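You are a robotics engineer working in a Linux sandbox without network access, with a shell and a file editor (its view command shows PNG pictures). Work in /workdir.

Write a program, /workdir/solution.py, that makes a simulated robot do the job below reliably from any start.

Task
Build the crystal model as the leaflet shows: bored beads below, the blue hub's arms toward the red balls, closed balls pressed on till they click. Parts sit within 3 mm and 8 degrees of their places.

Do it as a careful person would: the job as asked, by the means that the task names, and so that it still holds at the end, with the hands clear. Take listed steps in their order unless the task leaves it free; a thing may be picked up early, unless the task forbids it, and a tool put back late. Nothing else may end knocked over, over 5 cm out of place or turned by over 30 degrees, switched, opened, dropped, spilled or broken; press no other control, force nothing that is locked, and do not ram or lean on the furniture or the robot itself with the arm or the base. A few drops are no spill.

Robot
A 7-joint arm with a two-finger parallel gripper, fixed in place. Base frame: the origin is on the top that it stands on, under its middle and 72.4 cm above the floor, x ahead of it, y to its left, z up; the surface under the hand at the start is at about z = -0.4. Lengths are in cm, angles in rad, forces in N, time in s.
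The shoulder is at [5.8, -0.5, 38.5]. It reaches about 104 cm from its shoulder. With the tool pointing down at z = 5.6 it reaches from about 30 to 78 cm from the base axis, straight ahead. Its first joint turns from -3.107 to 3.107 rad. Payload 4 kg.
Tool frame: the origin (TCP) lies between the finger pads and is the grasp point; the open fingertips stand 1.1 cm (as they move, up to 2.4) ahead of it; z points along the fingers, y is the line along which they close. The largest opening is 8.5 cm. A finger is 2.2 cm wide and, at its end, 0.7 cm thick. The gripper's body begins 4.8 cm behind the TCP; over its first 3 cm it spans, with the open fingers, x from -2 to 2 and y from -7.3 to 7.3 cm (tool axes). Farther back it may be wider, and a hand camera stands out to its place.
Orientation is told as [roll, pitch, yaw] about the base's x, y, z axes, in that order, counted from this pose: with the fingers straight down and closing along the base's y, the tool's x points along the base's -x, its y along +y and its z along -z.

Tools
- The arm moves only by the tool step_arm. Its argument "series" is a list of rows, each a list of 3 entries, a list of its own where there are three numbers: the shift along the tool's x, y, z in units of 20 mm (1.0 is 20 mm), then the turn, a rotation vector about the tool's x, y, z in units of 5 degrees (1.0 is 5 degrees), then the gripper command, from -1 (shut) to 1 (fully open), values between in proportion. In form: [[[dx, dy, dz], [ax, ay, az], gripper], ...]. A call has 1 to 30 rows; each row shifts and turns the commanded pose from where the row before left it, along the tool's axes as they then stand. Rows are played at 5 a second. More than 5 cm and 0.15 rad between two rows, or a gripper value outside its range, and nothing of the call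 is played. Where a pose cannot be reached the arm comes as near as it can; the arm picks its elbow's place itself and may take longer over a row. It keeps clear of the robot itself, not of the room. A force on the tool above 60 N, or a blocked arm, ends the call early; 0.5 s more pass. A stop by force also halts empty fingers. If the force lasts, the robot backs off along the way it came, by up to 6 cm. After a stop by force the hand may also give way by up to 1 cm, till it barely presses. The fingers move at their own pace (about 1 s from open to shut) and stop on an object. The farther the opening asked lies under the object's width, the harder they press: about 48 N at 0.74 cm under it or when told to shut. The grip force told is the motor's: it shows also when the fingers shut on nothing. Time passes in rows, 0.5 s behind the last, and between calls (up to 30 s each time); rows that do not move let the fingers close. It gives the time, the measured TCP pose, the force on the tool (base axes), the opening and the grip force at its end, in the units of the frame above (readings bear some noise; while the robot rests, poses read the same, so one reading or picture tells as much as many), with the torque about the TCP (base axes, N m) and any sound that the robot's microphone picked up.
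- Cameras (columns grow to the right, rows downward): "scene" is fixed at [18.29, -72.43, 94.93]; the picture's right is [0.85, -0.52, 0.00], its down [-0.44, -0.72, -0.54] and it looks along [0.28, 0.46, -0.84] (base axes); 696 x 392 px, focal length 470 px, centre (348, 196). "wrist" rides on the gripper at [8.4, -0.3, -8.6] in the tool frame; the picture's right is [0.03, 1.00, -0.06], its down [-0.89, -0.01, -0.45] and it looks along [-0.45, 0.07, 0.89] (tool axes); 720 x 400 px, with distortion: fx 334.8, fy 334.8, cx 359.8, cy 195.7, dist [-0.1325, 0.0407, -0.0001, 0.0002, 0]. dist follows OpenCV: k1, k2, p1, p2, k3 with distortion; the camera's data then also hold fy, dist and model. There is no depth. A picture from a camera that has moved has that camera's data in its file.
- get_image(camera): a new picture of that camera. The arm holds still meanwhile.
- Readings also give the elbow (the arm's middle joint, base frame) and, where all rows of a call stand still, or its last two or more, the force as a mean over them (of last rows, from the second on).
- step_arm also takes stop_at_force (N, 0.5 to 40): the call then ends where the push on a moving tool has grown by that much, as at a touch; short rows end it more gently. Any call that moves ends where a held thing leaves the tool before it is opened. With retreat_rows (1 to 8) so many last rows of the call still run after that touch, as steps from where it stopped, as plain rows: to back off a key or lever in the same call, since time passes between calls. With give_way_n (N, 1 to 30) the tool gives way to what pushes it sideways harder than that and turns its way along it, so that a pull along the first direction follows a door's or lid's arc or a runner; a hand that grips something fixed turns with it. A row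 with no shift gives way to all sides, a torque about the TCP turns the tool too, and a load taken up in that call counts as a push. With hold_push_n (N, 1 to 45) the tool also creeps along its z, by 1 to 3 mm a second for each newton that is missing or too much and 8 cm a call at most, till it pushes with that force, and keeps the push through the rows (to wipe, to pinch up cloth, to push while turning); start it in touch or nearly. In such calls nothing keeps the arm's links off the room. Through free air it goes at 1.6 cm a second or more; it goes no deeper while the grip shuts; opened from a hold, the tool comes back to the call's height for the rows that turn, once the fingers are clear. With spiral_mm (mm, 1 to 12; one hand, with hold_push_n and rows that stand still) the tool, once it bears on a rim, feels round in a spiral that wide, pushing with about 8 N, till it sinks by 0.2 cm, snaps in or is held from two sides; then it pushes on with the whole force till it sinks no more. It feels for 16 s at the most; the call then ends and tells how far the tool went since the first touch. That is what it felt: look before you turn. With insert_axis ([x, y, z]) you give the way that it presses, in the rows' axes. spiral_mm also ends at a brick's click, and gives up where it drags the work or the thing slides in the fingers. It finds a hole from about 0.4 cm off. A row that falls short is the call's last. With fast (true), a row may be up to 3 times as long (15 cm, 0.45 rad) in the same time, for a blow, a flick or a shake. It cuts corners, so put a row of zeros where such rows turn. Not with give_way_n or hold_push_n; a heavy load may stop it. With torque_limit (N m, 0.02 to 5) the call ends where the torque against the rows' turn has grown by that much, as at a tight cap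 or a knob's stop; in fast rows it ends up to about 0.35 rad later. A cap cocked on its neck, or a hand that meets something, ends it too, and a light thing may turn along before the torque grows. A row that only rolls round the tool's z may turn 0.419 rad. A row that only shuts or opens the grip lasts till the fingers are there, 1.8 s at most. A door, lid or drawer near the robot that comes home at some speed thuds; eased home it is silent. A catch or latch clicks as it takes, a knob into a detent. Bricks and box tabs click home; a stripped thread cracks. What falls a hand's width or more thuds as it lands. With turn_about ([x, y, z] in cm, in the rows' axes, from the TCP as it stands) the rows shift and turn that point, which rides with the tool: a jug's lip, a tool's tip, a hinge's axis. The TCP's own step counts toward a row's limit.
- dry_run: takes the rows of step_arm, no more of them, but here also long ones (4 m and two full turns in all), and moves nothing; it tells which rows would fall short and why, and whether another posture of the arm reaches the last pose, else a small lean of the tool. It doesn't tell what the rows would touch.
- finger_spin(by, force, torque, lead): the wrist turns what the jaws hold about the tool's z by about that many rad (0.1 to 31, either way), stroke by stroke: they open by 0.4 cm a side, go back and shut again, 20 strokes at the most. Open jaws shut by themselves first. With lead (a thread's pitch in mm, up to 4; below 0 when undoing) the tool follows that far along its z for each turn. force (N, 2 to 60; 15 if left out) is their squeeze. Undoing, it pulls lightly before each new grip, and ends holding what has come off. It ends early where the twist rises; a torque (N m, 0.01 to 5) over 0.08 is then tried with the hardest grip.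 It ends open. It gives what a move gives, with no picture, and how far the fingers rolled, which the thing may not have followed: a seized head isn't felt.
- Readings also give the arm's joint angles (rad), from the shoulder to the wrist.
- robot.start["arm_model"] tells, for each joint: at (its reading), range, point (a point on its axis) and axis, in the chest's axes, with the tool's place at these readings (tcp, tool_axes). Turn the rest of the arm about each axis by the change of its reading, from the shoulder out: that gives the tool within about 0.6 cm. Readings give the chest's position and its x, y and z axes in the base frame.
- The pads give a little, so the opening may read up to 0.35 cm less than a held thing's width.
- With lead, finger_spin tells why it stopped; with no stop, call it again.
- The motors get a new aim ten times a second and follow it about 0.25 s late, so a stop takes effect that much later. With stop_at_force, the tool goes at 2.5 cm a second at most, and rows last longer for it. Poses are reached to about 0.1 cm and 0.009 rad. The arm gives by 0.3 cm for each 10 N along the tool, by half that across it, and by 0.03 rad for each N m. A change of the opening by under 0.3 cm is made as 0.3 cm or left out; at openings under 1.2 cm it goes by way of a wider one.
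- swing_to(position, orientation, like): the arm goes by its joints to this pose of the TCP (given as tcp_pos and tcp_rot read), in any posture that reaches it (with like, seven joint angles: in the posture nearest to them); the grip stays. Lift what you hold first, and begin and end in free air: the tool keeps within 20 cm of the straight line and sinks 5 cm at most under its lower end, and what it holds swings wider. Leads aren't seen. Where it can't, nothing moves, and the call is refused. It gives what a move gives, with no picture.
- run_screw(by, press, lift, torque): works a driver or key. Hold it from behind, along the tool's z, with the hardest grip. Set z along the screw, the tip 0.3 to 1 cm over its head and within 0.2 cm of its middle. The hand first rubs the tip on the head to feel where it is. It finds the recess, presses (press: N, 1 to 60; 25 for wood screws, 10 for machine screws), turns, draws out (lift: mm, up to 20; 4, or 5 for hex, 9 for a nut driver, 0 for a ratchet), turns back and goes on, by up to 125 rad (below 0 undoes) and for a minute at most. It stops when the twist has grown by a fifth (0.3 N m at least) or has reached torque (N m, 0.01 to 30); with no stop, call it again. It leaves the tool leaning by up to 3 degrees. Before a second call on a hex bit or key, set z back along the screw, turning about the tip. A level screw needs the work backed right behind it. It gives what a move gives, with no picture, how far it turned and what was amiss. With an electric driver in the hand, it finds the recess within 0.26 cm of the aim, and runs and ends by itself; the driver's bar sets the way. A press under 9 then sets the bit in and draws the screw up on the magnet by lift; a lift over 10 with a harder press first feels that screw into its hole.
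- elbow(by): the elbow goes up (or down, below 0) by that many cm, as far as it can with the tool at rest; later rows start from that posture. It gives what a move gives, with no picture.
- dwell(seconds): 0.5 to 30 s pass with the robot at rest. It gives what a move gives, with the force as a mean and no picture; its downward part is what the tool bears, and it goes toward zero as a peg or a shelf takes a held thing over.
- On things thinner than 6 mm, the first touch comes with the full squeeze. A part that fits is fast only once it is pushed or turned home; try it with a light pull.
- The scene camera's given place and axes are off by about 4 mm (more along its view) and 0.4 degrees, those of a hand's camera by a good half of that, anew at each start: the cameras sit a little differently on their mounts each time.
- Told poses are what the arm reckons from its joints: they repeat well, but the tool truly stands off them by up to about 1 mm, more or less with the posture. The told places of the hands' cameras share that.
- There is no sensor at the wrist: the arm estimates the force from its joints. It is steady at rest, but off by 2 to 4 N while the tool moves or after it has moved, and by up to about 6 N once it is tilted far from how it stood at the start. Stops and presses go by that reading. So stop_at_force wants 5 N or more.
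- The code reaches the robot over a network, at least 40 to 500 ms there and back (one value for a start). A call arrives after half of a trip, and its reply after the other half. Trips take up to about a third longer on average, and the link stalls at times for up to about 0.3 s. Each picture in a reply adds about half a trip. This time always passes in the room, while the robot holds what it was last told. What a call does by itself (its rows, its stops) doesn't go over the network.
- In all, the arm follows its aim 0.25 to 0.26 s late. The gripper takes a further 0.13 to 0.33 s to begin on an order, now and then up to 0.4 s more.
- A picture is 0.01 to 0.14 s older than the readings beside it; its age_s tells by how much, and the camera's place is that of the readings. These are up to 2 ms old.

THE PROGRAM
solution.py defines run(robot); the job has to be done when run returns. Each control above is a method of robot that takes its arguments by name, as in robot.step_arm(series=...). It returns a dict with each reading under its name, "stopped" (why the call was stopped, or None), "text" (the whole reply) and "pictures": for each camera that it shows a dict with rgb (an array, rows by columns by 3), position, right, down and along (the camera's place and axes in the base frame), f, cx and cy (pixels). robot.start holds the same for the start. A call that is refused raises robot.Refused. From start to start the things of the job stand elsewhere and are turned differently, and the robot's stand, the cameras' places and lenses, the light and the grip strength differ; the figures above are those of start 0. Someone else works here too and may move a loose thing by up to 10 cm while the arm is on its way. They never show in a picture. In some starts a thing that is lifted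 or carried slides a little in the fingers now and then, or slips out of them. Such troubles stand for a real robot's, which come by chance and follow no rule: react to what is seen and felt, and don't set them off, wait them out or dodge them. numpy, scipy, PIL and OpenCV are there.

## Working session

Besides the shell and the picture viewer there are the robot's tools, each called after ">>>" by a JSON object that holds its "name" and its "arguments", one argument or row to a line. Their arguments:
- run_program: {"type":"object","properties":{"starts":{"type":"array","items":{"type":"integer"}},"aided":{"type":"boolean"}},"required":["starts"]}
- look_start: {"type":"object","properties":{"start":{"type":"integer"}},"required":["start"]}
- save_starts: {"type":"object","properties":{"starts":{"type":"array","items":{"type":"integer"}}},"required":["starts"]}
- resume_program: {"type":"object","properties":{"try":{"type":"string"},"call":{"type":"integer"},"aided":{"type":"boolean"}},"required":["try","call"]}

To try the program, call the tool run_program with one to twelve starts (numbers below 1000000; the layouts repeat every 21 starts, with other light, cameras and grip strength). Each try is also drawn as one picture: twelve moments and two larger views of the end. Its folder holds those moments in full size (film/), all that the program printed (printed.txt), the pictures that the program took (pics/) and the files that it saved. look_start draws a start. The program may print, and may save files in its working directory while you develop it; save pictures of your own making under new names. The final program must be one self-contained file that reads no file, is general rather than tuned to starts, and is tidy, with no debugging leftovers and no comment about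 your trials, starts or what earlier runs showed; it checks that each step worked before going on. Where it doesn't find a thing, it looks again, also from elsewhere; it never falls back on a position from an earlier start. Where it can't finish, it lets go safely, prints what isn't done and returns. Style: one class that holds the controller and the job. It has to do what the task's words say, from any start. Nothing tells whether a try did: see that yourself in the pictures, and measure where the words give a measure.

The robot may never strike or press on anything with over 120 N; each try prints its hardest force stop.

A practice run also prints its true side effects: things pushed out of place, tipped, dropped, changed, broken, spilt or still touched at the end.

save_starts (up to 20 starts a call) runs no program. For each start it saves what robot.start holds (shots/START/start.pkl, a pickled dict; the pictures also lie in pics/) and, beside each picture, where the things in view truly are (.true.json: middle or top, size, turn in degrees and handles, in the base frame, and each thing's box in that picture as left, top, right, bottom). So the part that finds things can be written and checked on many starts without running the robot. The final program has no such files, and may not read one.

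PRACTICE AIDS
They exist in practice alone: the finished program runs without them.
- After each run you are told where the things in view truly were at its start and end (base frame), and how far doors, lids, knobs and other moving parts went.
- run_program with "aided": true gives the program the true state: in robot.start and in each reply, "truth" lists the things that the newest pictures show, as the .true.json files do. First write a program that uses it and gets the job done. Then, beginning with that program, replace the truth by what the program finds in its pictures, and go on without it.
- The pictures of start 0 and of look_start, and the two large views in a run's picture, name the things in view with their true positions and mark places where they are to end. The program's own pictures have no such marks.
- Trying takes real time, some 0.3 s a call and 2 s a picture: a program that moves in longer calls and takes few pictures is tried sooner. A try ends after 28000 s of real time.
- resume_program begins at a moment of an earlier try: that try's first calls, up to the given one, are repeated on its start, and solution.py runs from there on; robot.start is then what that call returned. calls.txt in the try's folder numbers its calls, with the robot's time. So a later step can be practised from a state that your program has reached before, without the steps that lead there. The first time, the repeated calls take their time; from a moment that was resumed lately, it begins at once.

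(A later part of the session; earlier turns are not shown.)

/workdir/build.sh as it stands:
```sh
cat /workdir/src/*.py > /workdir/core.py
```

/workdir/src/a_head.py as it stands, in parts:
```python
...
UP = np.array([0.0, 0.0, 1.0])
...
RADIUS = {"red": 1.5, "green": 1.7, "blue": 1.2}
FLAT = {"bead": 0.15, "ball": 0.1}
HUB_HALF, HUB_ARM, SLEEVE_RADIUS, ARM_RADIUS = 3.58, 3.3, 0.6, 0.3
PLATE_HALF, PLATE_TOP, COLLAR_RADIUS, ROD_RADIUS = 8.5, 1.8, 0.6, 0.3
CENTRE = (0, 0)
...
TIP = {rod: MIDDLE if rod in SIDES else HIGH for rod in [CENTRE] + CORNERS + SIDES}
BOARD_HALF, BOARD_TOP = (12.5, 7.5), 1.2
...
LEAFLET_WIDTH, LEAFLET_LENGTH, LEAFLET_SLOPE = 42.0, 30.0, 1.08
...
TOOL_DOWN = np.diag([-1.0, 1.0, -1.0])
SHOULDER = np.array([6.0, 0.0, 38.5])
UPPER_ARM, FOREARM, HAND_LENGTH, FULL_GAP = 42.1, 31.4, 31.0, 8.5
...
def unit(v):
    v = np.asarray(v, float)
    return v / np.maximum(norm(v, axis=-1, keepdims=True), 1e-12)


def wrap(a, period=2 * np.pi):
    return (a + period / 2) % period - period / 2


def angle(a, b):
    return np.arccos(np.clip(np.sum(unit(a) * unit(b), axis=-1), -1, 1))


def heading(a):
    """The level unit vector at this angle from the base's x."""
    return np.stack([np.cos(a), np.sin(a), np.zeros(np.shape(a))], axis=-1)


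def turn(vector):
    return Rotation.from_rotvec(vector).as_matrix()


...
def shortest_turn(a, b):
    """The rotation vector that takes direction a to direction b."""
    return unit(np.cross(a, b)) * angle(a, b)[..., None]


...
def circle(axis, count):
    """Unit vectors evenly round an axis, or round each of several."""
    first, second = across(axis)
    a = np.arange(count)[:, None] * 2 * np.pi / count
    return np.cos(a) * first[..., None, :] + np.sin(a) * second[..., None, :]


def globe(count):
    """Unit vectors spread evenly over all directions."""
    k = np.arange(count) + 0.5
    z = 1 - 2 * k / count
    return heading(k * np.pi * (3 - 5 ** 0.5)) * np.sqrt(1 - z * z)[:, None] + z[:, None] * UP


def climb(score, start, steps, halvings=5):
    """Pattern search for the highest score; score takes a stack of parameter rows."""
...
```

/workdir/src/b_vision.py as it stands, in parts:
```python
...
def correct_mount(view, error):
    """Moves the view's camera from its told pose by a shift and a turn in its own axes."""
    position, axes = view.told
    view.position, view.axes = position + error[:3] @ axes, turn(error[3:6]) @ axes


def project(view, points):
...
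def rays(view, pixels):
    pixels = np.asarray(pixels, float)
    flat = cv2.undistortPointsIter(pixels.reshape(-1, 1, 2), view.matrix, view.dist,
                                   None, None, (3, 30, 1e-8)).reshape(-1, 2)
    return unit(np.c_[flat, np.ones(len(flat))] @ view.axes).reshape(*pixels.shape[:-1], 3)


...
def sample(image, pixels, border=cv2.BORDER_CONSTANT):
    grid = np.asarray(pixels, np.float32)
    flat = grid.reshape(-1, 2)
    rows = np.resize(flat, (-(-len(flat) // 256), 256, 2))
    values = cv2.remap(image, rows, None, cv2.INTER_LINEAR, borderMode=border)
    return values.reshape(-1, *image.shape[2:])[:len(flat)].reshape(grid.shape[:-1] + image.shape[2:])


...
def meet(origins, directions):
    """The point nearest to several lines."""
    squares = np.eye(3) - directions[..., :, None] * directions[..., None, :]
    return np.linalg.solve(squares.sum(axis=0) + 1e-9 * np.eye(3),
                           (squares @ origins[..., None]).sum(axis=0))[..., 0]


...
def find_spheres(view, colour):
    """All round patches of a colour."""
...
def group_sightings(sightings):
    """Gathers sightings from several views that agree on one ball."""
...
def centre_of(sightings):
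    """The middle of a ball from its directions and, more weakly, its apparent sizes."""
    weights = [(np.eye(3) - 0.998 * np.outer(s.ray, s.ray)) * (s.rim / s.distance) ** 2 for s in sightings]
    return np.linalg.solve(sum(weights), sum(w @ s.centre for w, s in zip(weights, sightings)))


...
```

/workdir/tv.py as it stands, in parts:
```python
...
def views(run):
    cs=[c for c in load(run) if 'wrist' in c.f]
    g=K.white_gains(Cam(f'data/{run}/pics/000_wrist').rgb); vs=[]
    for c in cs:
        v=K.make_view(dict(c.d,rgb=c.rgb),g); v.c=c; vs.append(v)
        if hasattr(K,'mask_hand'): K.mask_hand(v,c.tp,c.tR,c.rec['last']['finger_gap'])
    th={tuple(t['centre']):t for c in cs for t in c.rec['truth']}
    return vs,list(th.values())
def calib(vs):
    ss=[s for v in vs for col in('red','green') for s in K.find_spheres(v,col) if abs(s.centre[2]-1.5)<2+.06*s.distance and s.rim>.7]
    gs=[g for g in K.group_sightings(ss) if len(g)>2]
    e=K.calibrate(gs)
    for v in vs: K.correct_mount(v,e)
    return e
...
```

View /workdir/v/a.png

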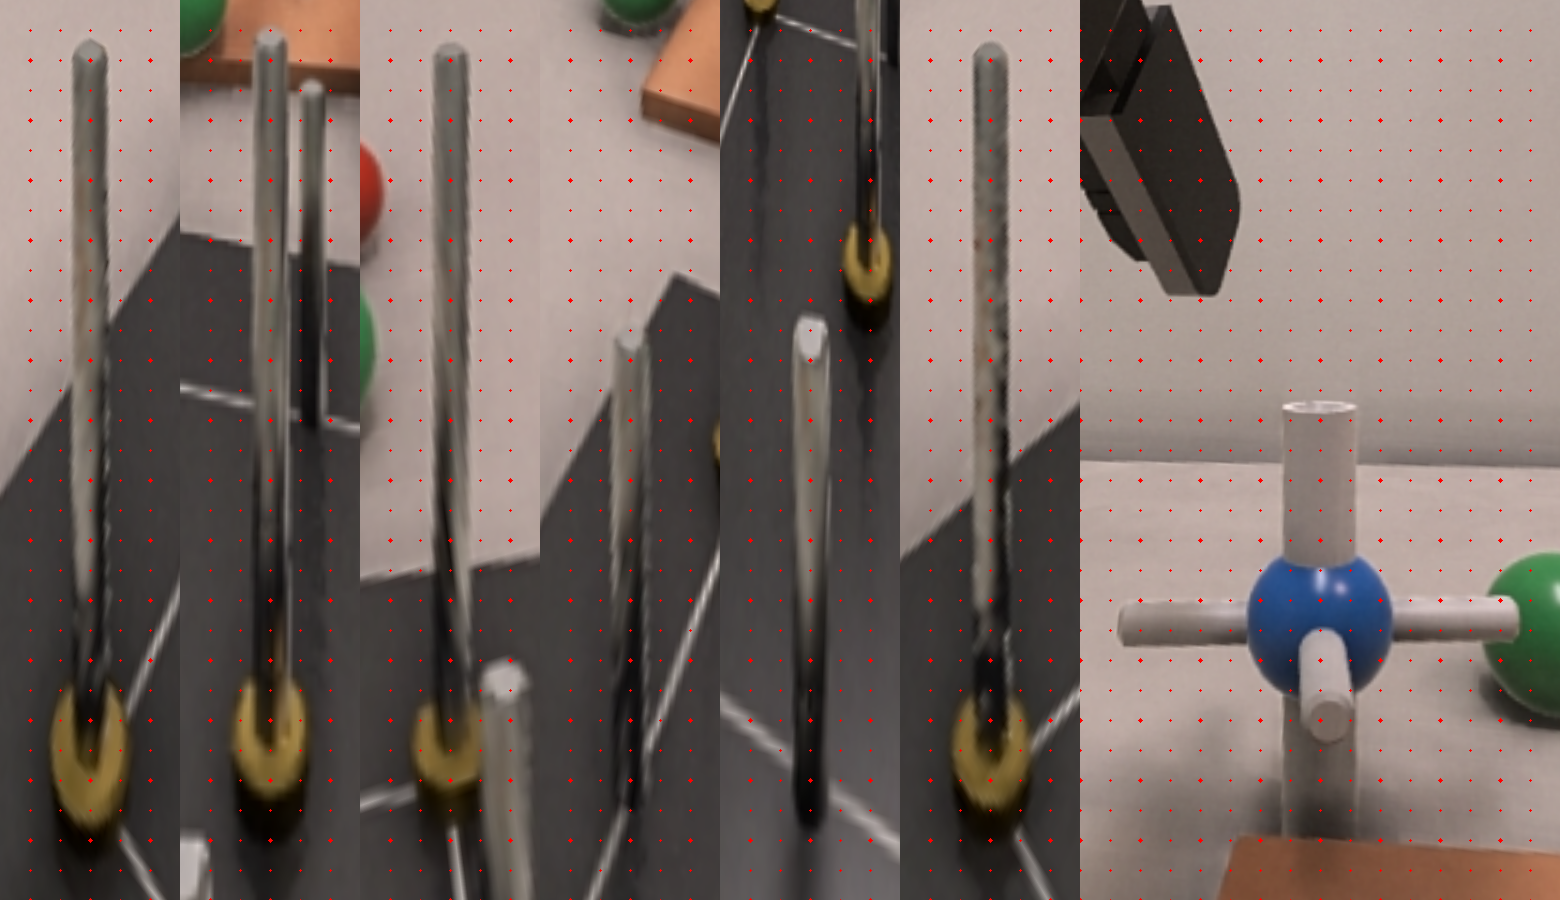

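```bash
cd /workdir; python3 - <<'E'
s=open('src/a_head.py').read()
s=s.replace("3.58, 3.3, 0.6, 0.3","3.58, 3.32, 0.6, 0.35").replace("PLATE_HALF, PLATE_TOP, COLLAR_RADIUS, ROD_RADIUS = 8.5, 1.8, 0.6, 0.3","PLATE_HALF, PLATE_TOP, ROD_RADIUS = 8.5, 1.8, 0.3")
open('src/a_head.py','w').write(s)
E
cat > src/c_find.py <<'E'

# ---------------------------------------------------------------- finding the kit

DIRECTIONS = globe(2400)


def hole_evidence(seen):
    """For each direction from a ball's middle: how much it looks like a hole, and how well it shows."""
    view, radius = seen.view, RADIUS[seen.colour]
    front = DIRECTIONS @ seen.ray < -0.35
    aims = DIRECTIONS[front]
    mouth = (radius - 0.25) * aims[:, None] + 0.2 * circle(aims, 6)
    ring = unit(aims[:, None] * radius + 0.72 * circle(aims, 12))
    channel = np.ascontiguousarray(view.rgb[..., 0 if seen.colour == "red" else 1])
    pixels = project(view, seen.centre + radius * ring)
    shown = ring @ seen.ray < -0.25
    around = np.sort(np.where(shown, sample(channel, pixels), 999), axis=1)[:, :3].mean(axis=1)
    clear = np.mean((sample(view.masks[seen.colour], pixels) > 0.5) | ~shown, axis=1) > 0.8
    darkness, weight = np.zeros((2, len(DIRECTIONS)))
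    darkness[front] = 1 - sample(channel, project(view, seen.centre + mouth)).mean(axis=1) / (around + 1)
    weight[front] = clear * (min(seen.size, 25) / 25 * (-aims @ seen.ray - 0.3)) ** 2
    return np.clip(darkness, 0, 1), weight


def find_hole(darkness, weight):
    """The direction of the plainest hole in summed evidence, or None."""
    score = darkness / (weight + 0.01)
    best = int(np.argmax(score))
    if score[best] < 0.2:
        return None
    near = DIRECTIONS @ DIRECTIONS[best] > 0.95
    return unit(np.maximum(score[near] - 0.5 * score[best], 0) @ DIRECTIONS[near])


def pixel_size(view, points):
    return norm(points - view.position, axis=-1, keepdims=True) / view.f


def rod_contrast(view, starts, ends, radius, count):
    """How plainly the two long edges of rods show; one value for each rod."""
    points = starts[..., None, :] + (ends - starts)[..., None, :] * np.linspace(0, 1, count)[:, None]
    side = np.cross(unit(ends - starts)[..., None, :], unit(points - view.position))
    length, side, step = norm(side, axis=-1), unit(side), 0.9 * pixel_size(view, points)
    total = 0
    for edge in (-radius, radius):
        inner, outer = (project(view, points + side * (edge + s)) for s in (-step, step))
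        jump = norm(sample(view.rgb, inner) - sample(view.rgb, outer), axis=-1)
        total = total + np.log1p(jump / 15) * (sample(view.free, inner) * sample(view.free, outer) > 0.99)
    return np.mean(total * length, axis=-1)


def placed(poses, points):
    """Points of a thing that stands at each of the poses (x, y, z, yaw)."""
    poses = np.asarray(poses, float)
    return poses[..., None, :3] + np.asarray(points, float) @ np.swapaxes(turn(poses[..., 3:] * UP), -1, -2)


def rectangle(half_x, half_y, spots):
    """Points along the four sides of a rectangle, and their outward normals."""
    normals = np.repeat([[1, 0, 0], [0, 1, 0], [-1, 0, 0], [0, -1, 0]], len(spots), axis=0).astype(float)
    along = np.cross(UP, normals) * np.tile(spots, 4)[:, None]
    return (normals + along) * [half_x, half_y, 0], normals


def line_contrast(view, poses, width=0.2):
    """How plainly the white square on the base shows, point by point, and which points are in sight."""
    points, normals = rectangle(5, 5, np.r_[-0.8:-0.15:8j, 0.15:0.8:8j])
    pixels = [project(view, placed(poses, points + PLATE_TOP * UP + s * width * normals)) for s in (0, -1, 1)]
    middle, left, right = (sample(view.grey, p) for p in pixels)
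    shown = sample(view.free, pixels[1]) * sample(view.free, pixels[2]) > 0.99
    ridge = middle - (left + right) / 2 - 0.3 * np.abs(left - right)
    return np.log1p(np.maximum(ridge, 0)) * shown, shown


def slab_contrast(view, layer, poses, half, top, width):
    """How much a layer falls off across the outline of a slab."""
    points, normals = rectangle(*half, np.linspace(-0.92, 0.92, 14))
    foot = placed(poses, points)
    outward = placed(poses, points + normals) - foot
    side_shows = np.sum((view.position - foot) * outward, axis=-1, keepdims=True) > 0
    outline = foot + np.where(side_shows, 0, top) * UP
    inner, outer = (project(view, outline + s * width * outward) for s in (-1, 1))
    shown = sample(view.free, inner) * sample(view.free, outer) > 0.99
    return np.mean(np.log1p(np.maximum(sample(layer, inner) - sample(layer, outer), 0)) * shown, axis=-1)


def find_slabs(views, layers, z, top, half, count):
    """Rough poses of the best rectangles of this size in the layers, as seen from above."""
    cell, cells = 0.5, 360
    origin = np.mean([view.position for view in views], axis=0)[:2] - cell * cells / 2
    grid = np.dstack([*np.meshgrid(*[o + cell * np.arange(cells) for o in origin]),
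                      np.full((cells, cells), z + top)])
    total, weight = np.zeros((2, cells, cells), np.float32)
    for view, layer in zip(views, layers):
        pixels = project(view, grid)
        shown = sample(view.free, pixels)
        total += shown * sample(layer, pixels)
        weight += shown
    plan, found = total / (weight + 0.1), []
    inner, outer = (tuple(int((h + rim) / cell) * 2 + 1 for h in half) for rim in (-0.2, 1.6))
    for degrees in range(0, 90 if half[0] == half[1] else 180, 3):
        warp = cv2.getRotationMatrix2D((cells / 2, cells / 2), degrees, 1)
        turned = cv2.warpAffine(plan, warp, (cells, cells))
        core, whole = (cv2.boxFilter(turned, -1, size, normalize=False) for size in (inner, outer))
        score = core / np.prod(inner) - (whole - core) / (np.prod(outer) - np.prod(inner))
        for _ in range(count):
            _, value, _, spot = cv2.minMaxLoc(score)
            cv2.circle(score, spot, int(14 / cell), -1, -1)
            middle = origin + cell * cv2.invertAffineTransform(warp) @ [*spot, 1]
            found.append((value, np.r_[middle, z, np.radians(degrees)]))
    poses = []
    for value, pose in sorted(found, key=lambda f: -f[0]):
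        if value > 0.25 and all(norm(pose[:2] - other[:2]) > 14 for other in poses):
            poses.append(pose)
    return poses[:count]


def fit_board(views, pose):
    for width in (0.8, 0.25):
        def score(rows):
            poses = np.insert(rows, 2, pose[2], axis=1)
            return sum(slab_contrast(v, v.masks["wood"], poses, BOARD_HALF, BOARD_TOP, w)
                       for v in views for w in (width, width / 2))
        pose = np.insert(climb(score, pose[[0, 1, 3]], [width, width, width / 12], 2)[0], 2, pose[2])
    return pose


def find_boards(views, table):
    layers = [view.masks["wood"] for view in views]
    return [fit_board(views, pose) for pose in find_slabs(views, layers, table, BOARD_TOP, BOARD_HALF, 2)]


def fit_base(views, pose):
    """Refines the base's pose; also gives the share of its white square that shows where it should."""
    feet = [(*rod, tip - 6.5) for rod, tip in TIP.items()]
    tips = [(*rod, tip - 0.4) for rod, tip in TIP.items()]
    height = pose[2]

    def outline(poses, width):
        return sum(slab_contrast(v, -v.grey, poses, (PLATE_HALF,) * 2, PLATE_TOP, width) for v in views)

    def detail(poses):
        lines = sum(line_contrast(v, poses)[0].mean(axis=-1) for v in views)
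        rods = sum(rod_contrast(v, placed(poses, feet), placed(poses, tips), ROD_RADIUS, 16).mean(axis=-1)
                   for v in views)
        return lines + 2 * rods + 0.3 * outline(poses, 0.12) - 0.5 * len(views) * (poses[:, 2] - height) ** 2

    rough = pose
    for width in (0.8, 0.3):
        rough = climb(lambda p: outline(p, width) + outline(p, width / 2), rough,
                      [width / 2, width / 2, 0, width / 16], 2)[0]
    pose = max((climb(detail, start, [0.06, 0.06, 0.08, 0.008], 3) for start in (pose, rough)),
               key=lambda fit: fit[1])[0]
    lines, shown = np.concatenate([line_contrast(view, pose) for view in views], axis=1)
    return pose, np.sum(lines > 0.4) / max(shown.sum(), 20)


def find_base(views, table):
    layers = [(v.grey < 0.78 * np.percentile(v.grey[::4, ::4], 85)).astype(np.float32) for v in views]
    fits = [fit_base(views, pose) for pose in find_slabs(views, layers, table, PLATE_TOP, (PLATE_HALF,) * 2, 3)]
    pose, share = max(fits, key=lambda fit: fit[1], default=(None, 0))
    return pose if share > 0.2 else None


def find_leaflet(views, table):
    """The leaning leaflet, from print that several views share: (x, y, z, yaw) of its foot, half width."""
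    sift, matcher = cv2.SIFT_create(900), cv2.BFMatcher()
    marks, points = [], [np.zeros((0, 3))]
    for view in views:
        keys, codes = sift.detectAndCompute(np.clip(view.grey ** 2, 0, 255).astype(np.uint8),
                                            view.free.astype(np.uint8))
        if len(keys) > 10:
            marks.append((view.position, rays(view, [k.pt for k in keys]), codes))
    for (here, aims, codes), (there, others, other_codes) in combinations(marks, 2):
        pairs = np.array([(m.queryIdx, m.trainIdx) for m, second in matcher.knnMatch(codes, other_codes, k=2)
                          if m.distance < 0.8 * second.distance]).reshape(-1, 2).astype(int)
        both = np.array([aims[pairs[:, 0]], others[pairs[:, 1]]])
        spots = meet(np.array([here, there])[:, None], both)
        good = (norm(np.cross(spots - here, both[0]), axis=1) < 0.15) & (angle(*both) > 0.1)
        points.append(spots[good & (spots[:, 2] > table + 2) & (spots[:, 2] < table + 27)])
    points = np.concatenate(points)
    if len(points) < 20:
        return None
    points = points[np.unique(np.round(points / 0.7), axis=0, return_index=True)[1]]
    setback = (points[:, 2] - table) / np.tan(LEAFLET_SLOPE)
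    best = (0, 0.0, 0.0)
    for yaw in np.radians(np.arange(360)):
        feet = np.sort(points @ heading(yaw + np.pi / 2) - setback)
        votes = np.searchsorted(feet, feet + 0.8) - np.arange(len(feet))
        best = max(best, (votes.max(), yaw, feet[np.argmax(votes)] + 0.4))
    votes, yaw, foot = best
    if votes < 20:
        return None
    along, back = heading(yaw), heading(yaw + np.pi / 2)
    spread = np.sort(points[np.abs(points @ back - setback - foot) < 0.5] @ along)
    ends = np.searchsorted(spread, spread + LEAFLET_WIDTH - 1)
    first = int(np.argmax(ends - np.arange(len(spread))))
    low, high = spread[first], spread[ends[first] - 1]
    middle = along * (low + high) / 2 + back * foot + table * UP
    return np.r_[middle, yaw], LEAFLET_WIDTH - (high - low) / 2


def hub_match(view, centres, frames):
    """How well hubs at these poses fit a view. A frame's columns are two arms and the sleeve."""
    centres = np.broadcast_to(centres, (len(frames), 3))
    toward = unit(view.position - centres[0])
    skin = globe(200)
    skin = RADIUS["blue"] * skin[skin @ toward > 0.3]
    hidden, edges = np.zeros((len(frames), len(skin)), bool), 0
    for k, (radius, length) in enumerate([(ARM_RADIUS, HUB_ARM)] * 2 + [(SLEEVE_RADIUS, HUB_HALF)]):
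        axis = frames[:, :, k]
        lean, along = (axis @ toward)[:, None], axis @ skin.T
        closing, slant = skin @ toward - along * lean, np.maximum(1 - lean ** 2, 1e-6)
        travel = np.maximum(-closing / slant, 0)
        miss = RADIUS["blue"] ** 2 - along ** 2 + 2 * travel * closing + travel ** 2 * slant
        hidden |= (miss < radius ** 2) & (np.abs(along + travel * lean) < length)
        for way in (axis, -axis):
            edges = edges + rod_contrast(view, centres + 1.5 * way, centres + (length - 0.1) * way, radius, 5)
    pixels = project(view, centres[:, None] + skin if np.ptp(centres, axis=0).any() else centres[0] + skin)
    blue = (2 * sample(view.masks["blue"], pixels) - 1) * sample(view.free, pixels)
    return edges / 6 + 2 * np.mean(np.where(hidden, -blue, blue), axis=1)


def fit_hub(views, centre, upright=False):
    """The hub's frame that best fits the views, with its sleeve pointing up rather than down."""
    def score(frames):
        return sum(hub_match(view, centre, frames) for view in views)

    if upright:
        frames = turn(np.radians(np.arange(0, 90, 0.5))[:, None] * UP)
        return frames[np.argmax(score(frames))]
    axes = globe(600)[:300]
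    frames = (turn(shortest_turn(UP, axes))[:, None]
              @ turn(np.radians(np.arange(0, 90, 9))[:, None] * UP)).reshape(-1, 3, 3)
    fits = []
    for frame in frames[np.argsort(-score(frames))[:8]]:
        change, value = climb(lambda rows: score(turn(rows) @ frame), np.zeros(3), [0.06] * 3, 3)
        fits.append((value, turn(change) @ frame))
    frame = max(fits, key=lambda fit: fit[0])[1]
    return frame if frame[2, 2] > 0 else frame * [1, -1, -1]

E
cat > src/d_arm.py <<'E'

# ---------------------------------------------------------------- the arm and the hand

def finger_joint(gap):
    """Where a finger hangs on its inner link (y, z in the tool frame); its tip is 4.5 ahead."""
    y = gap / 2 + 0.75
    return y, np.sqrt(5.72 ** 2 - (y - 1.27) ** 2) - 7.8


def hand_spheres(gap, camera):
    """The hand as rows of x, y, z and radius in the tool frame; the fingers come first."""
    def bar(start, end, count, radius, xs):
        return [(x, *spot, radius) for spot in np.linspace(start, end, count) for x in xs]

    y, z = finger_joint(gap)
    crank = np.arcsin(3.73 / 5.72) - np.arcsin((y - 1.27) / 5.72) - 0.1
    knuckle = (3.06 + 3.25 * np.cos(crank), -8.4 + 3.25 * np.sin(crank))
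    finger = np.array(
        bar((y - 0.4, z + 4.17), (y - 0.4, z + 1.0), 8, 0.38, (-0.76, -0.25, 0.25, 0.76))
        + bar((y + 0.15, z + 3.5), (y + 0.15, z + 0.6), 6, 0.43, (-0.4, 0.4))
        + bar((y + 0.8, z - 0.2), (y + 0.8, z - 0.2), 1, 0.65, (-0.7, 0.7))
        + bar((y + 1.75, z - 0.55), knuckle, 8, 0.65, (-0.75, 0.0, 0.75))
        + bar((y, z), (1.27, -7.8), 8, 0.65, (-1.35, -0.45, 0.45, 1.35))
        + bar((3.3, -8.3), (5.0, -8.0), 2, 1.3, (0.0,)))
    body = (bar((-1.5, -5.95), (1.5, -5.95), 5, 0.95, (-0.8, 0.0, 0.8))
            + bar((-2.2, -8.3), (2.2, -8.3), 3, 2.1, (0.0,))
            + [(*(2.6 * heading(a))[:2], -11.3, 1.3) for a in np.arange(12) * np.pi / 6]
            + bar((0, -13.8), (0, -25.0), 6, 4.0, (0.0,))
            + bar((0, -28.0), (0, -HAND_LENGTH), 2, 5.5, (0.0,))
            + [(-4.3, b, c, 1.35) for b, c in product((-0.9, 0.9), (-9.3, -11.1))]
            + bar((-3.2, -15.2), (3.2, -15.2), 4, 1.7, (4.6, 6.3))
            + [(5.2, camera[1], -11.4, 1.3), (camera[0], camera[1], camera[2] - 1.4, 2.2)])
    return np.vstack([finger, finger * [1, -1, 1, 1], body])


def hide(view, spheres):
    """Marks what these spheres cover as out of sight."""
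    offsets = spheres[:, :3] - view.position
    ahead = unit(offsets) @ view.axes[2] > 0.45
    rims = spheres[ahead, None, :3] + circle(unit(offsets[ahead]), 10) * spheres[ahead, None, 3:]
    for outline in project(view, rims):
        cv2.fillPoly(view.free, [np.round(outline).astype(np.int32)], 0)


def wrist_offset(position, axis):
    return position - HAND_LENGTH * axis - SHOULDER


def lean_and_spin(position, frame):
    """A tool frame as its lean from straight down and its spin from 'camera away from the robot'."""
    lean = shortest_turn(-UP, frame[..., 2])
    x = (turn(-lean) @ frame)[..., 0]
    wrist = wrist_offset(position, frame[..., 2])
    return lean, wrap(np.arctan2(x[..., 1], x[..., 0]) - np.arctan2(wrist[..., 1], wrist[..., 0]))


def frame_of(position, lean, spin):
    leaning = turn(lean)
    wrist = wrist_offset(position, -leaning[..., 2])
    yaw = spin + np.arctan2(wrist[..., 1], wrist[..., 0]) + np.pi
    return leaning @ turn(yaw[..., None] * UP) @ TOOL_DOWN


def reachable(position, frame, slack=0.0):
    """Whether the arm takes these tool poses, elbow up, with its joints well inside their ranges."""
    wrist = wrist_offset(position, frame[..., 2])
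    span, out = norm(wrist, axis=-1), unit(wrist * [1, 1, 0])
    rise = np.arcsin(wrist[..., 2] / span) + np.arccos(np.clip(
        (UPPER_ARM ** 2 + span ** 2 - FOREARM ** 2) / (2 * UPPER_ARM * span), -1, 1))
    forearm = unit(wrist - UPPER_ARM * (np.cos(rise)[..., None] * out + np.sin(rise)[..., None] * UP))
    side, hinge = np.cross(UP, out), unit(np.cross(forearm, frame[..., 2]))
    bend, roll = angle(forearm, frame[..., 2]), angle(side, hinge)
    spin = np.abs(lean_and_spin(position, frame)[1])
    last = angle(np.where((roll < np.pi / 2)[..., None], -hinge, hinge), frame[..., 1])
    plain_wrist = (bend > 0.3) & (roll < 1.2 + slack) & (last < 2.75 + slack)
    straight_wrist = (np.abs(np.sum(side * frame[..., 2], axis=-1)) < 0.2 + slack) & (spin < 1.7 + slack)
    return ((norm(wrist[..., :2], axis=-1) > 26 - 5 * slack) & (span < 72 + 5 * slack)
            & (bend < 1.85 + slack) & (spin < 2.75 + slack) & (plain_wrist | straight_wrist))


def tool_frames(leans, headings, yaws):
    """Tool frames for all these leans, toward so many headings, at so many yaws."""
    tilts = [lean * heading(a) for lean in leans
             for a in np.arange(headings if lean else 1) * 2 * np.pi / headings]
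    spins = turn(np.arange(yaws)[:, None] * 2 * np.pi / yaws * UP) @ TOOL_DOWN
    return (turn(np.array(tilts))[:, None] @ spins).reshape(-1, 3, 3)


def box_distance(points, middle, frame, half):
    outside = np.abs((points - middle) @ frame) - half
    return norm(np.maximum(outside, 0), axis=-1) + np.minimum(outside.max(axis=-1), 0)


def bar_distance(points, start, end, radius):
    offset, way = points - start, end - start
    share = np.clip(offset @ way / max(way @ way, 1e-9), 0, 1)
    return norm(offset - share[..., None] * way, axis=-1) - radius

E
sh build.sh; python3 - <<'E'
s=open('tv.py').read()
s=s.replace("if hasattr(K,'mask_hand'): K.mask_hand(v,c.tp,c.tR,c.rec['last']['finger_gap'])","h=K.hand_spheres(c.rec['last']['finger_gap'],c.tR.T@(c.p-c.tp)); h[:,:3]=c.tp+h[:,:3]@c.tR.T; K.hide(v,h)")
open('tv.py','w').write(s)
E
cat > tv2.py <<'E'
from tv import *
for r in (0,1,2,3,8,14):
    vs,th=views(f'007_start{r}'); e=calib(vs[:9])
    for v in vs: K.correct_mount(v,e)
    b=[t for t in th if 'base' in t['name']][0]; T=b['centre'][2]-7.2
    t=time.time(); B=K.find_base(vs[:6],T); print(r,'base',B[:3]-b['centre']+[0,0,7.2],K.wrap(np.degrees(B[3])-b['yaw'],90).round(1),'%.1fs'%(time.time()-t))
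    t=time.time()
    for v in vs[6:9]: p,q=K.fit_base([v],B+[.3,-.3,0,.02]); print('     ',p-B,round(q,2))
    print('  %.1fs'%(time.time()-t))
    t=time.time(); print('  boards',[np.r_[p[:2],np.degrees(p[3])].round(1) for p in K.find_boards(vs[:6],T)],'%.1fs'%(time.time()-t))
    t=time.time(); print('  leaflet',K.find_leaflet(vs[:9],T),'%.1fs'%(time.time()-t))
    ss=[s for v in vs for col in('red','green','blue') for s in K.find_spheres(v,col) if abs(s.centre[2]-2)<2+.06*s.distance]
    out=[]
    for g in K.group_sightings(ss):
        c=K.centre_of(g); t=min(th,key=lambda t:norm(c-t['centre']))
        if norm(c-t['centre'])>.5: continue
        if g[0].colour=='blue':
            t0=time.time(); F=K.fit_hub([s.view for s in g[:3]],c); print('  hub',t['yaw'],t['tilt'],np.degrees(K.angle(F[:,2],K.UP)).round(1),F[:,2],K.wrap(np.degrees(np.arctan2(F[1,0],F[0,0]))-t['yaw'],90).round(1),F[2,:2],'%.1fs'%(time.time()-t0),[np.degrees(K.angle(K.fit_hub([s.view],s.centre)[:,2],F[:,2])).round(1) for s in g[:3]]); continue
        ev=[K.hole_evidence(s) for s in g]; d=sum(a*w for a,w in ev); w=sum(w for a,w in ev); h=K.find_hole(d,w)
        out.append((t['name'][-4:],t['tilt'],round(float((d/(w+.01)).max()),2),None if h is None else round(float(np.degrees(K.angle(h,-K.UP))))))
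    print('  ',sorted(out))
E
python3 tv2.py | sed 's/np.float64//g'
```

```text
0 base [-0.026 -0.043  0.05 ] 0.2 1.6s
      [ 0.04  -0.045 -0.09  -0.002] 0.98
      [-0.008 -0.025 -0.04  -0.002] 0.98
      [-0.045  0.03  -0.08   0.   ] 0.98
  0.2s
  boards [array([ 77. , -28. , 177.4]), array([ 17.6, -23.2, 171.3])] 0.2s
  leaflet (array([57.677, -3.462, -0.4  ,  0.105]), (24.51654303542717)) 0.4s
  hub 5.0 0 7.9 [ 0.104 -0.09   0.991] -0.3 [-0.096  0.098] 0.6s [(7.9), (2.7), (2.0)]
   [('ball', 0, 0.0, None), ('ball', 0, 0.0, None), ('ball', 0, 0.0, None), ('ball', 0, 0.0, None), ('ball', 0, 0.01, None), ('ball', 0, 0.01, None), ('ball', 0, 0.02, None), ('ball', 0, 0.02, None), ('ball', 0, 0.05, None), ('bead', 0, 0.63, 178), ('bead', 0, 0.7, 179), ('bead', 0, 0.77, 179), ('bead', 0, 0.8, 180), ('bead', 90, 0.52, 88)]
1 base [ 0.014 -0.019  0.11 ] -0.2 1.5s
      [-0.005 -0.022 -0.04   0.003] 0.86
      [-0.03   0.007 -0.09   0.   ] 0.98
      [-0.008  0.037 -0.15   0.001] 0.98
  0.3s
  boards [array([ 62.8, -31.6, 174.4]), array([  8.1, -21.2,  -0.7])] 0.2s
  leaflet (array([55.866, -8.831, -0.8  ,  6.021]), (23.143856732705537)) 0.5s
  hub -98.0 0 1.9 [ 0.033 -0.001  0.999] -0.1 [-0.003  0.032] 0.6s [(16.2), (2.3), (0.5)]
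   [('ball', 0, 0.0, None), ('ball', 0, 0.01, None), ('ball', 0, 0.01, None), ('ball', 0, 0.01, None), ('ball', 0, 0.01, None), ('ball', 0, 0.01, None), ('ball', 0, 0.02, None), ('ball', 0, 0.05, None), ('ball', 102, 0.6, 98), ('bead', 0, 0.49, 179), ('bead', 0, 0.57, 179), ('bead', 0, 0.62, 180), ('bead', 0, 0.65, 179), ('bead', 0, 0.7, 179)]
2 base [ 0.024 -0.055  0.17 ] 0.2 1.2s
      [ 0.03  -0.002  0.    -0.001] 0.89
      [ 0.038 -0.008 -0.09  -0.002] 0.94
      [-0.01   0.007 -0.08   0.001] 0.94
  0.2s
  boards [array([  8.6, -25.3, 160.9]), array([ 58.1, -39. , 163. ])] 0.2s
  leaflet (array([ 49.461, -19.89 ,  -0.6  ,   6.126]), (23.337883805910614)) 0.4s
  hub 87.0 0 1.4 [0.022 0.01  1.   ] 0.4 [-0.022 -0.011] 0.6s [(13.4), (1.7), (0.2)]
   [('ball', 0, 0.01, None), ('ball', 0, 0.02, None), ('ball', 0, 0.03, None), ('ball', 0, 0.03, None), ('ball', 0, 0.03, None), ('ball', 0, 0.03, None), ('ball', 0, 0.04, None), ('ball', 61, 0.0, None), ('ball', 124, 0.47, 126), ('bead', 0, 0.52, 179), ('bead', 0, 0.57, 179), ('bead', 0, 0.57, 180), ('bead', 0, 0.59, 179), ('bead', 0, 0.61, 180)]
3 base [-0.033  0.127  0.15 ] 0.6 1.3s
      [ 0.008 -0.    -0.15  -0.   ] 0.92
      [ 0.015 -0.023 -0.12  -0.   ] 1.0
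      [-0.022 -0.015 -0.1    0.001] 1.0
  0.3s
  boards [array([28.2,  2.8, 81.7]), array([28.7, 54.7, 92. ])] 0.2s
  leaflet (array([ 8.102, 45.224, -0.1  ,  1.676]), (23.38525929677712)) 0.4s
  hub -111.0 0 1.0 [-0.012  0.012  1.   ] 0.3 [-0.007 -0.016] 0.6s [(13.7), (2.3), (3.5)]
   [('ball', 0, 0.0, None), ('ball', 0, 0.02, None), ('ball', 0, 0.02, None), ('ball', 0, 0.03, None), ('ball', 0, 0.03, None), ('ball', 0, 0.05, None), ('ball', 0, 0.08, None), ('ball', 3, 0.01, None), ('ball', 102, 0.3, 102), ('bead', 0, 0.6, 179), ('bead', 0, 0.61, 179), ('bead', 0, 0.62, 179), ('bead', 0, 0.63, 179), ('bead', 0, 0.64, 179)]
8 base [-0.061  0.01  -0.09 ] 0.1 1.4s
      [ 0.05  -0.007 -0.1   -0.   ] 0.97
      [ 0.012 -0.032 -0.1    0.001] 0.95
      [-0.043  0.02  -0.09  -0.002] 0.94
  0.2s
  boards [array([61.5, 11.9, 36. ]), array([ 19.7, -18. ,  37.3])] 0.2s
  leaflet (array([37.648, 16.773, -0.1  ,  0.803]), (23.997849065306323)) 0.4s
  hub 165.0 0 2.5 [-0.02  -0.04   0.999] -0.1 [ 0.043 -0.009] 0.6s [(16.4), (1.0), (3.2)]
   [('ball', 0, 0.0, None), ('ball', 0, 0.01, None), ('ball', 0, 0.02, None), ('ball', 0, 0.03, None), ('ball', 0, 0.04, None), ('ball', 0, 0.05, None), ('ball', 0, 0.05, None), ('ball', 0, 0.05, None), ('ball', 145, 0.66, 146), ('bead', 0, 0.52, 178), ('bead', 0, 0.62, 179), ('bead', 0, 0.68, 179), ('bead', 0, 0.76, 180), ('bead', 108, 0.5, 107)]
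14 base [0.029 0.069 0.19 ] 0.1 1.6s
      [ 0.045  0.01  -0.15  -0.001] 0.97
      [-0.028 -0.022 -0.17   0.001] 1.0
      [-0.015  0.012 -0.17   0.002] 1.0
  0.2s
  boards [array([72.1, 23.3, 31.6]), array([34. , -6.8, 44.3])] 0.2s
  leaflet (array([59.733, 33.672, -0.2  ,  0.628]), (24.002320655934344)) 0.4s
  hub -9.0 61 59.6 [0.511 0.694 0.507] 0.9 [-0.628 -0.591] 0.6s [(0.6), (1.3), (103.5)]
   [('ball', 0, 0.0, None), ('ball', 0, 0.0, None), ('ball', 0, 0.0, None), ('ball', 0, 0.01, None), ('ball', 0, 0.01, None), ('ball', 0, 0.01, None), ('ball', 0, 0.02, None), ('ball', 0, 0.02, None), ('ball', 0, 0.03, None), ('bead', 0, 0.54, 178), ('bead', 0, 0.56, 180), ('bead', 0, 0.6, 179), ('bead', 0, 0.61, 179), ('bead', 0, 0.67, 180)]
```

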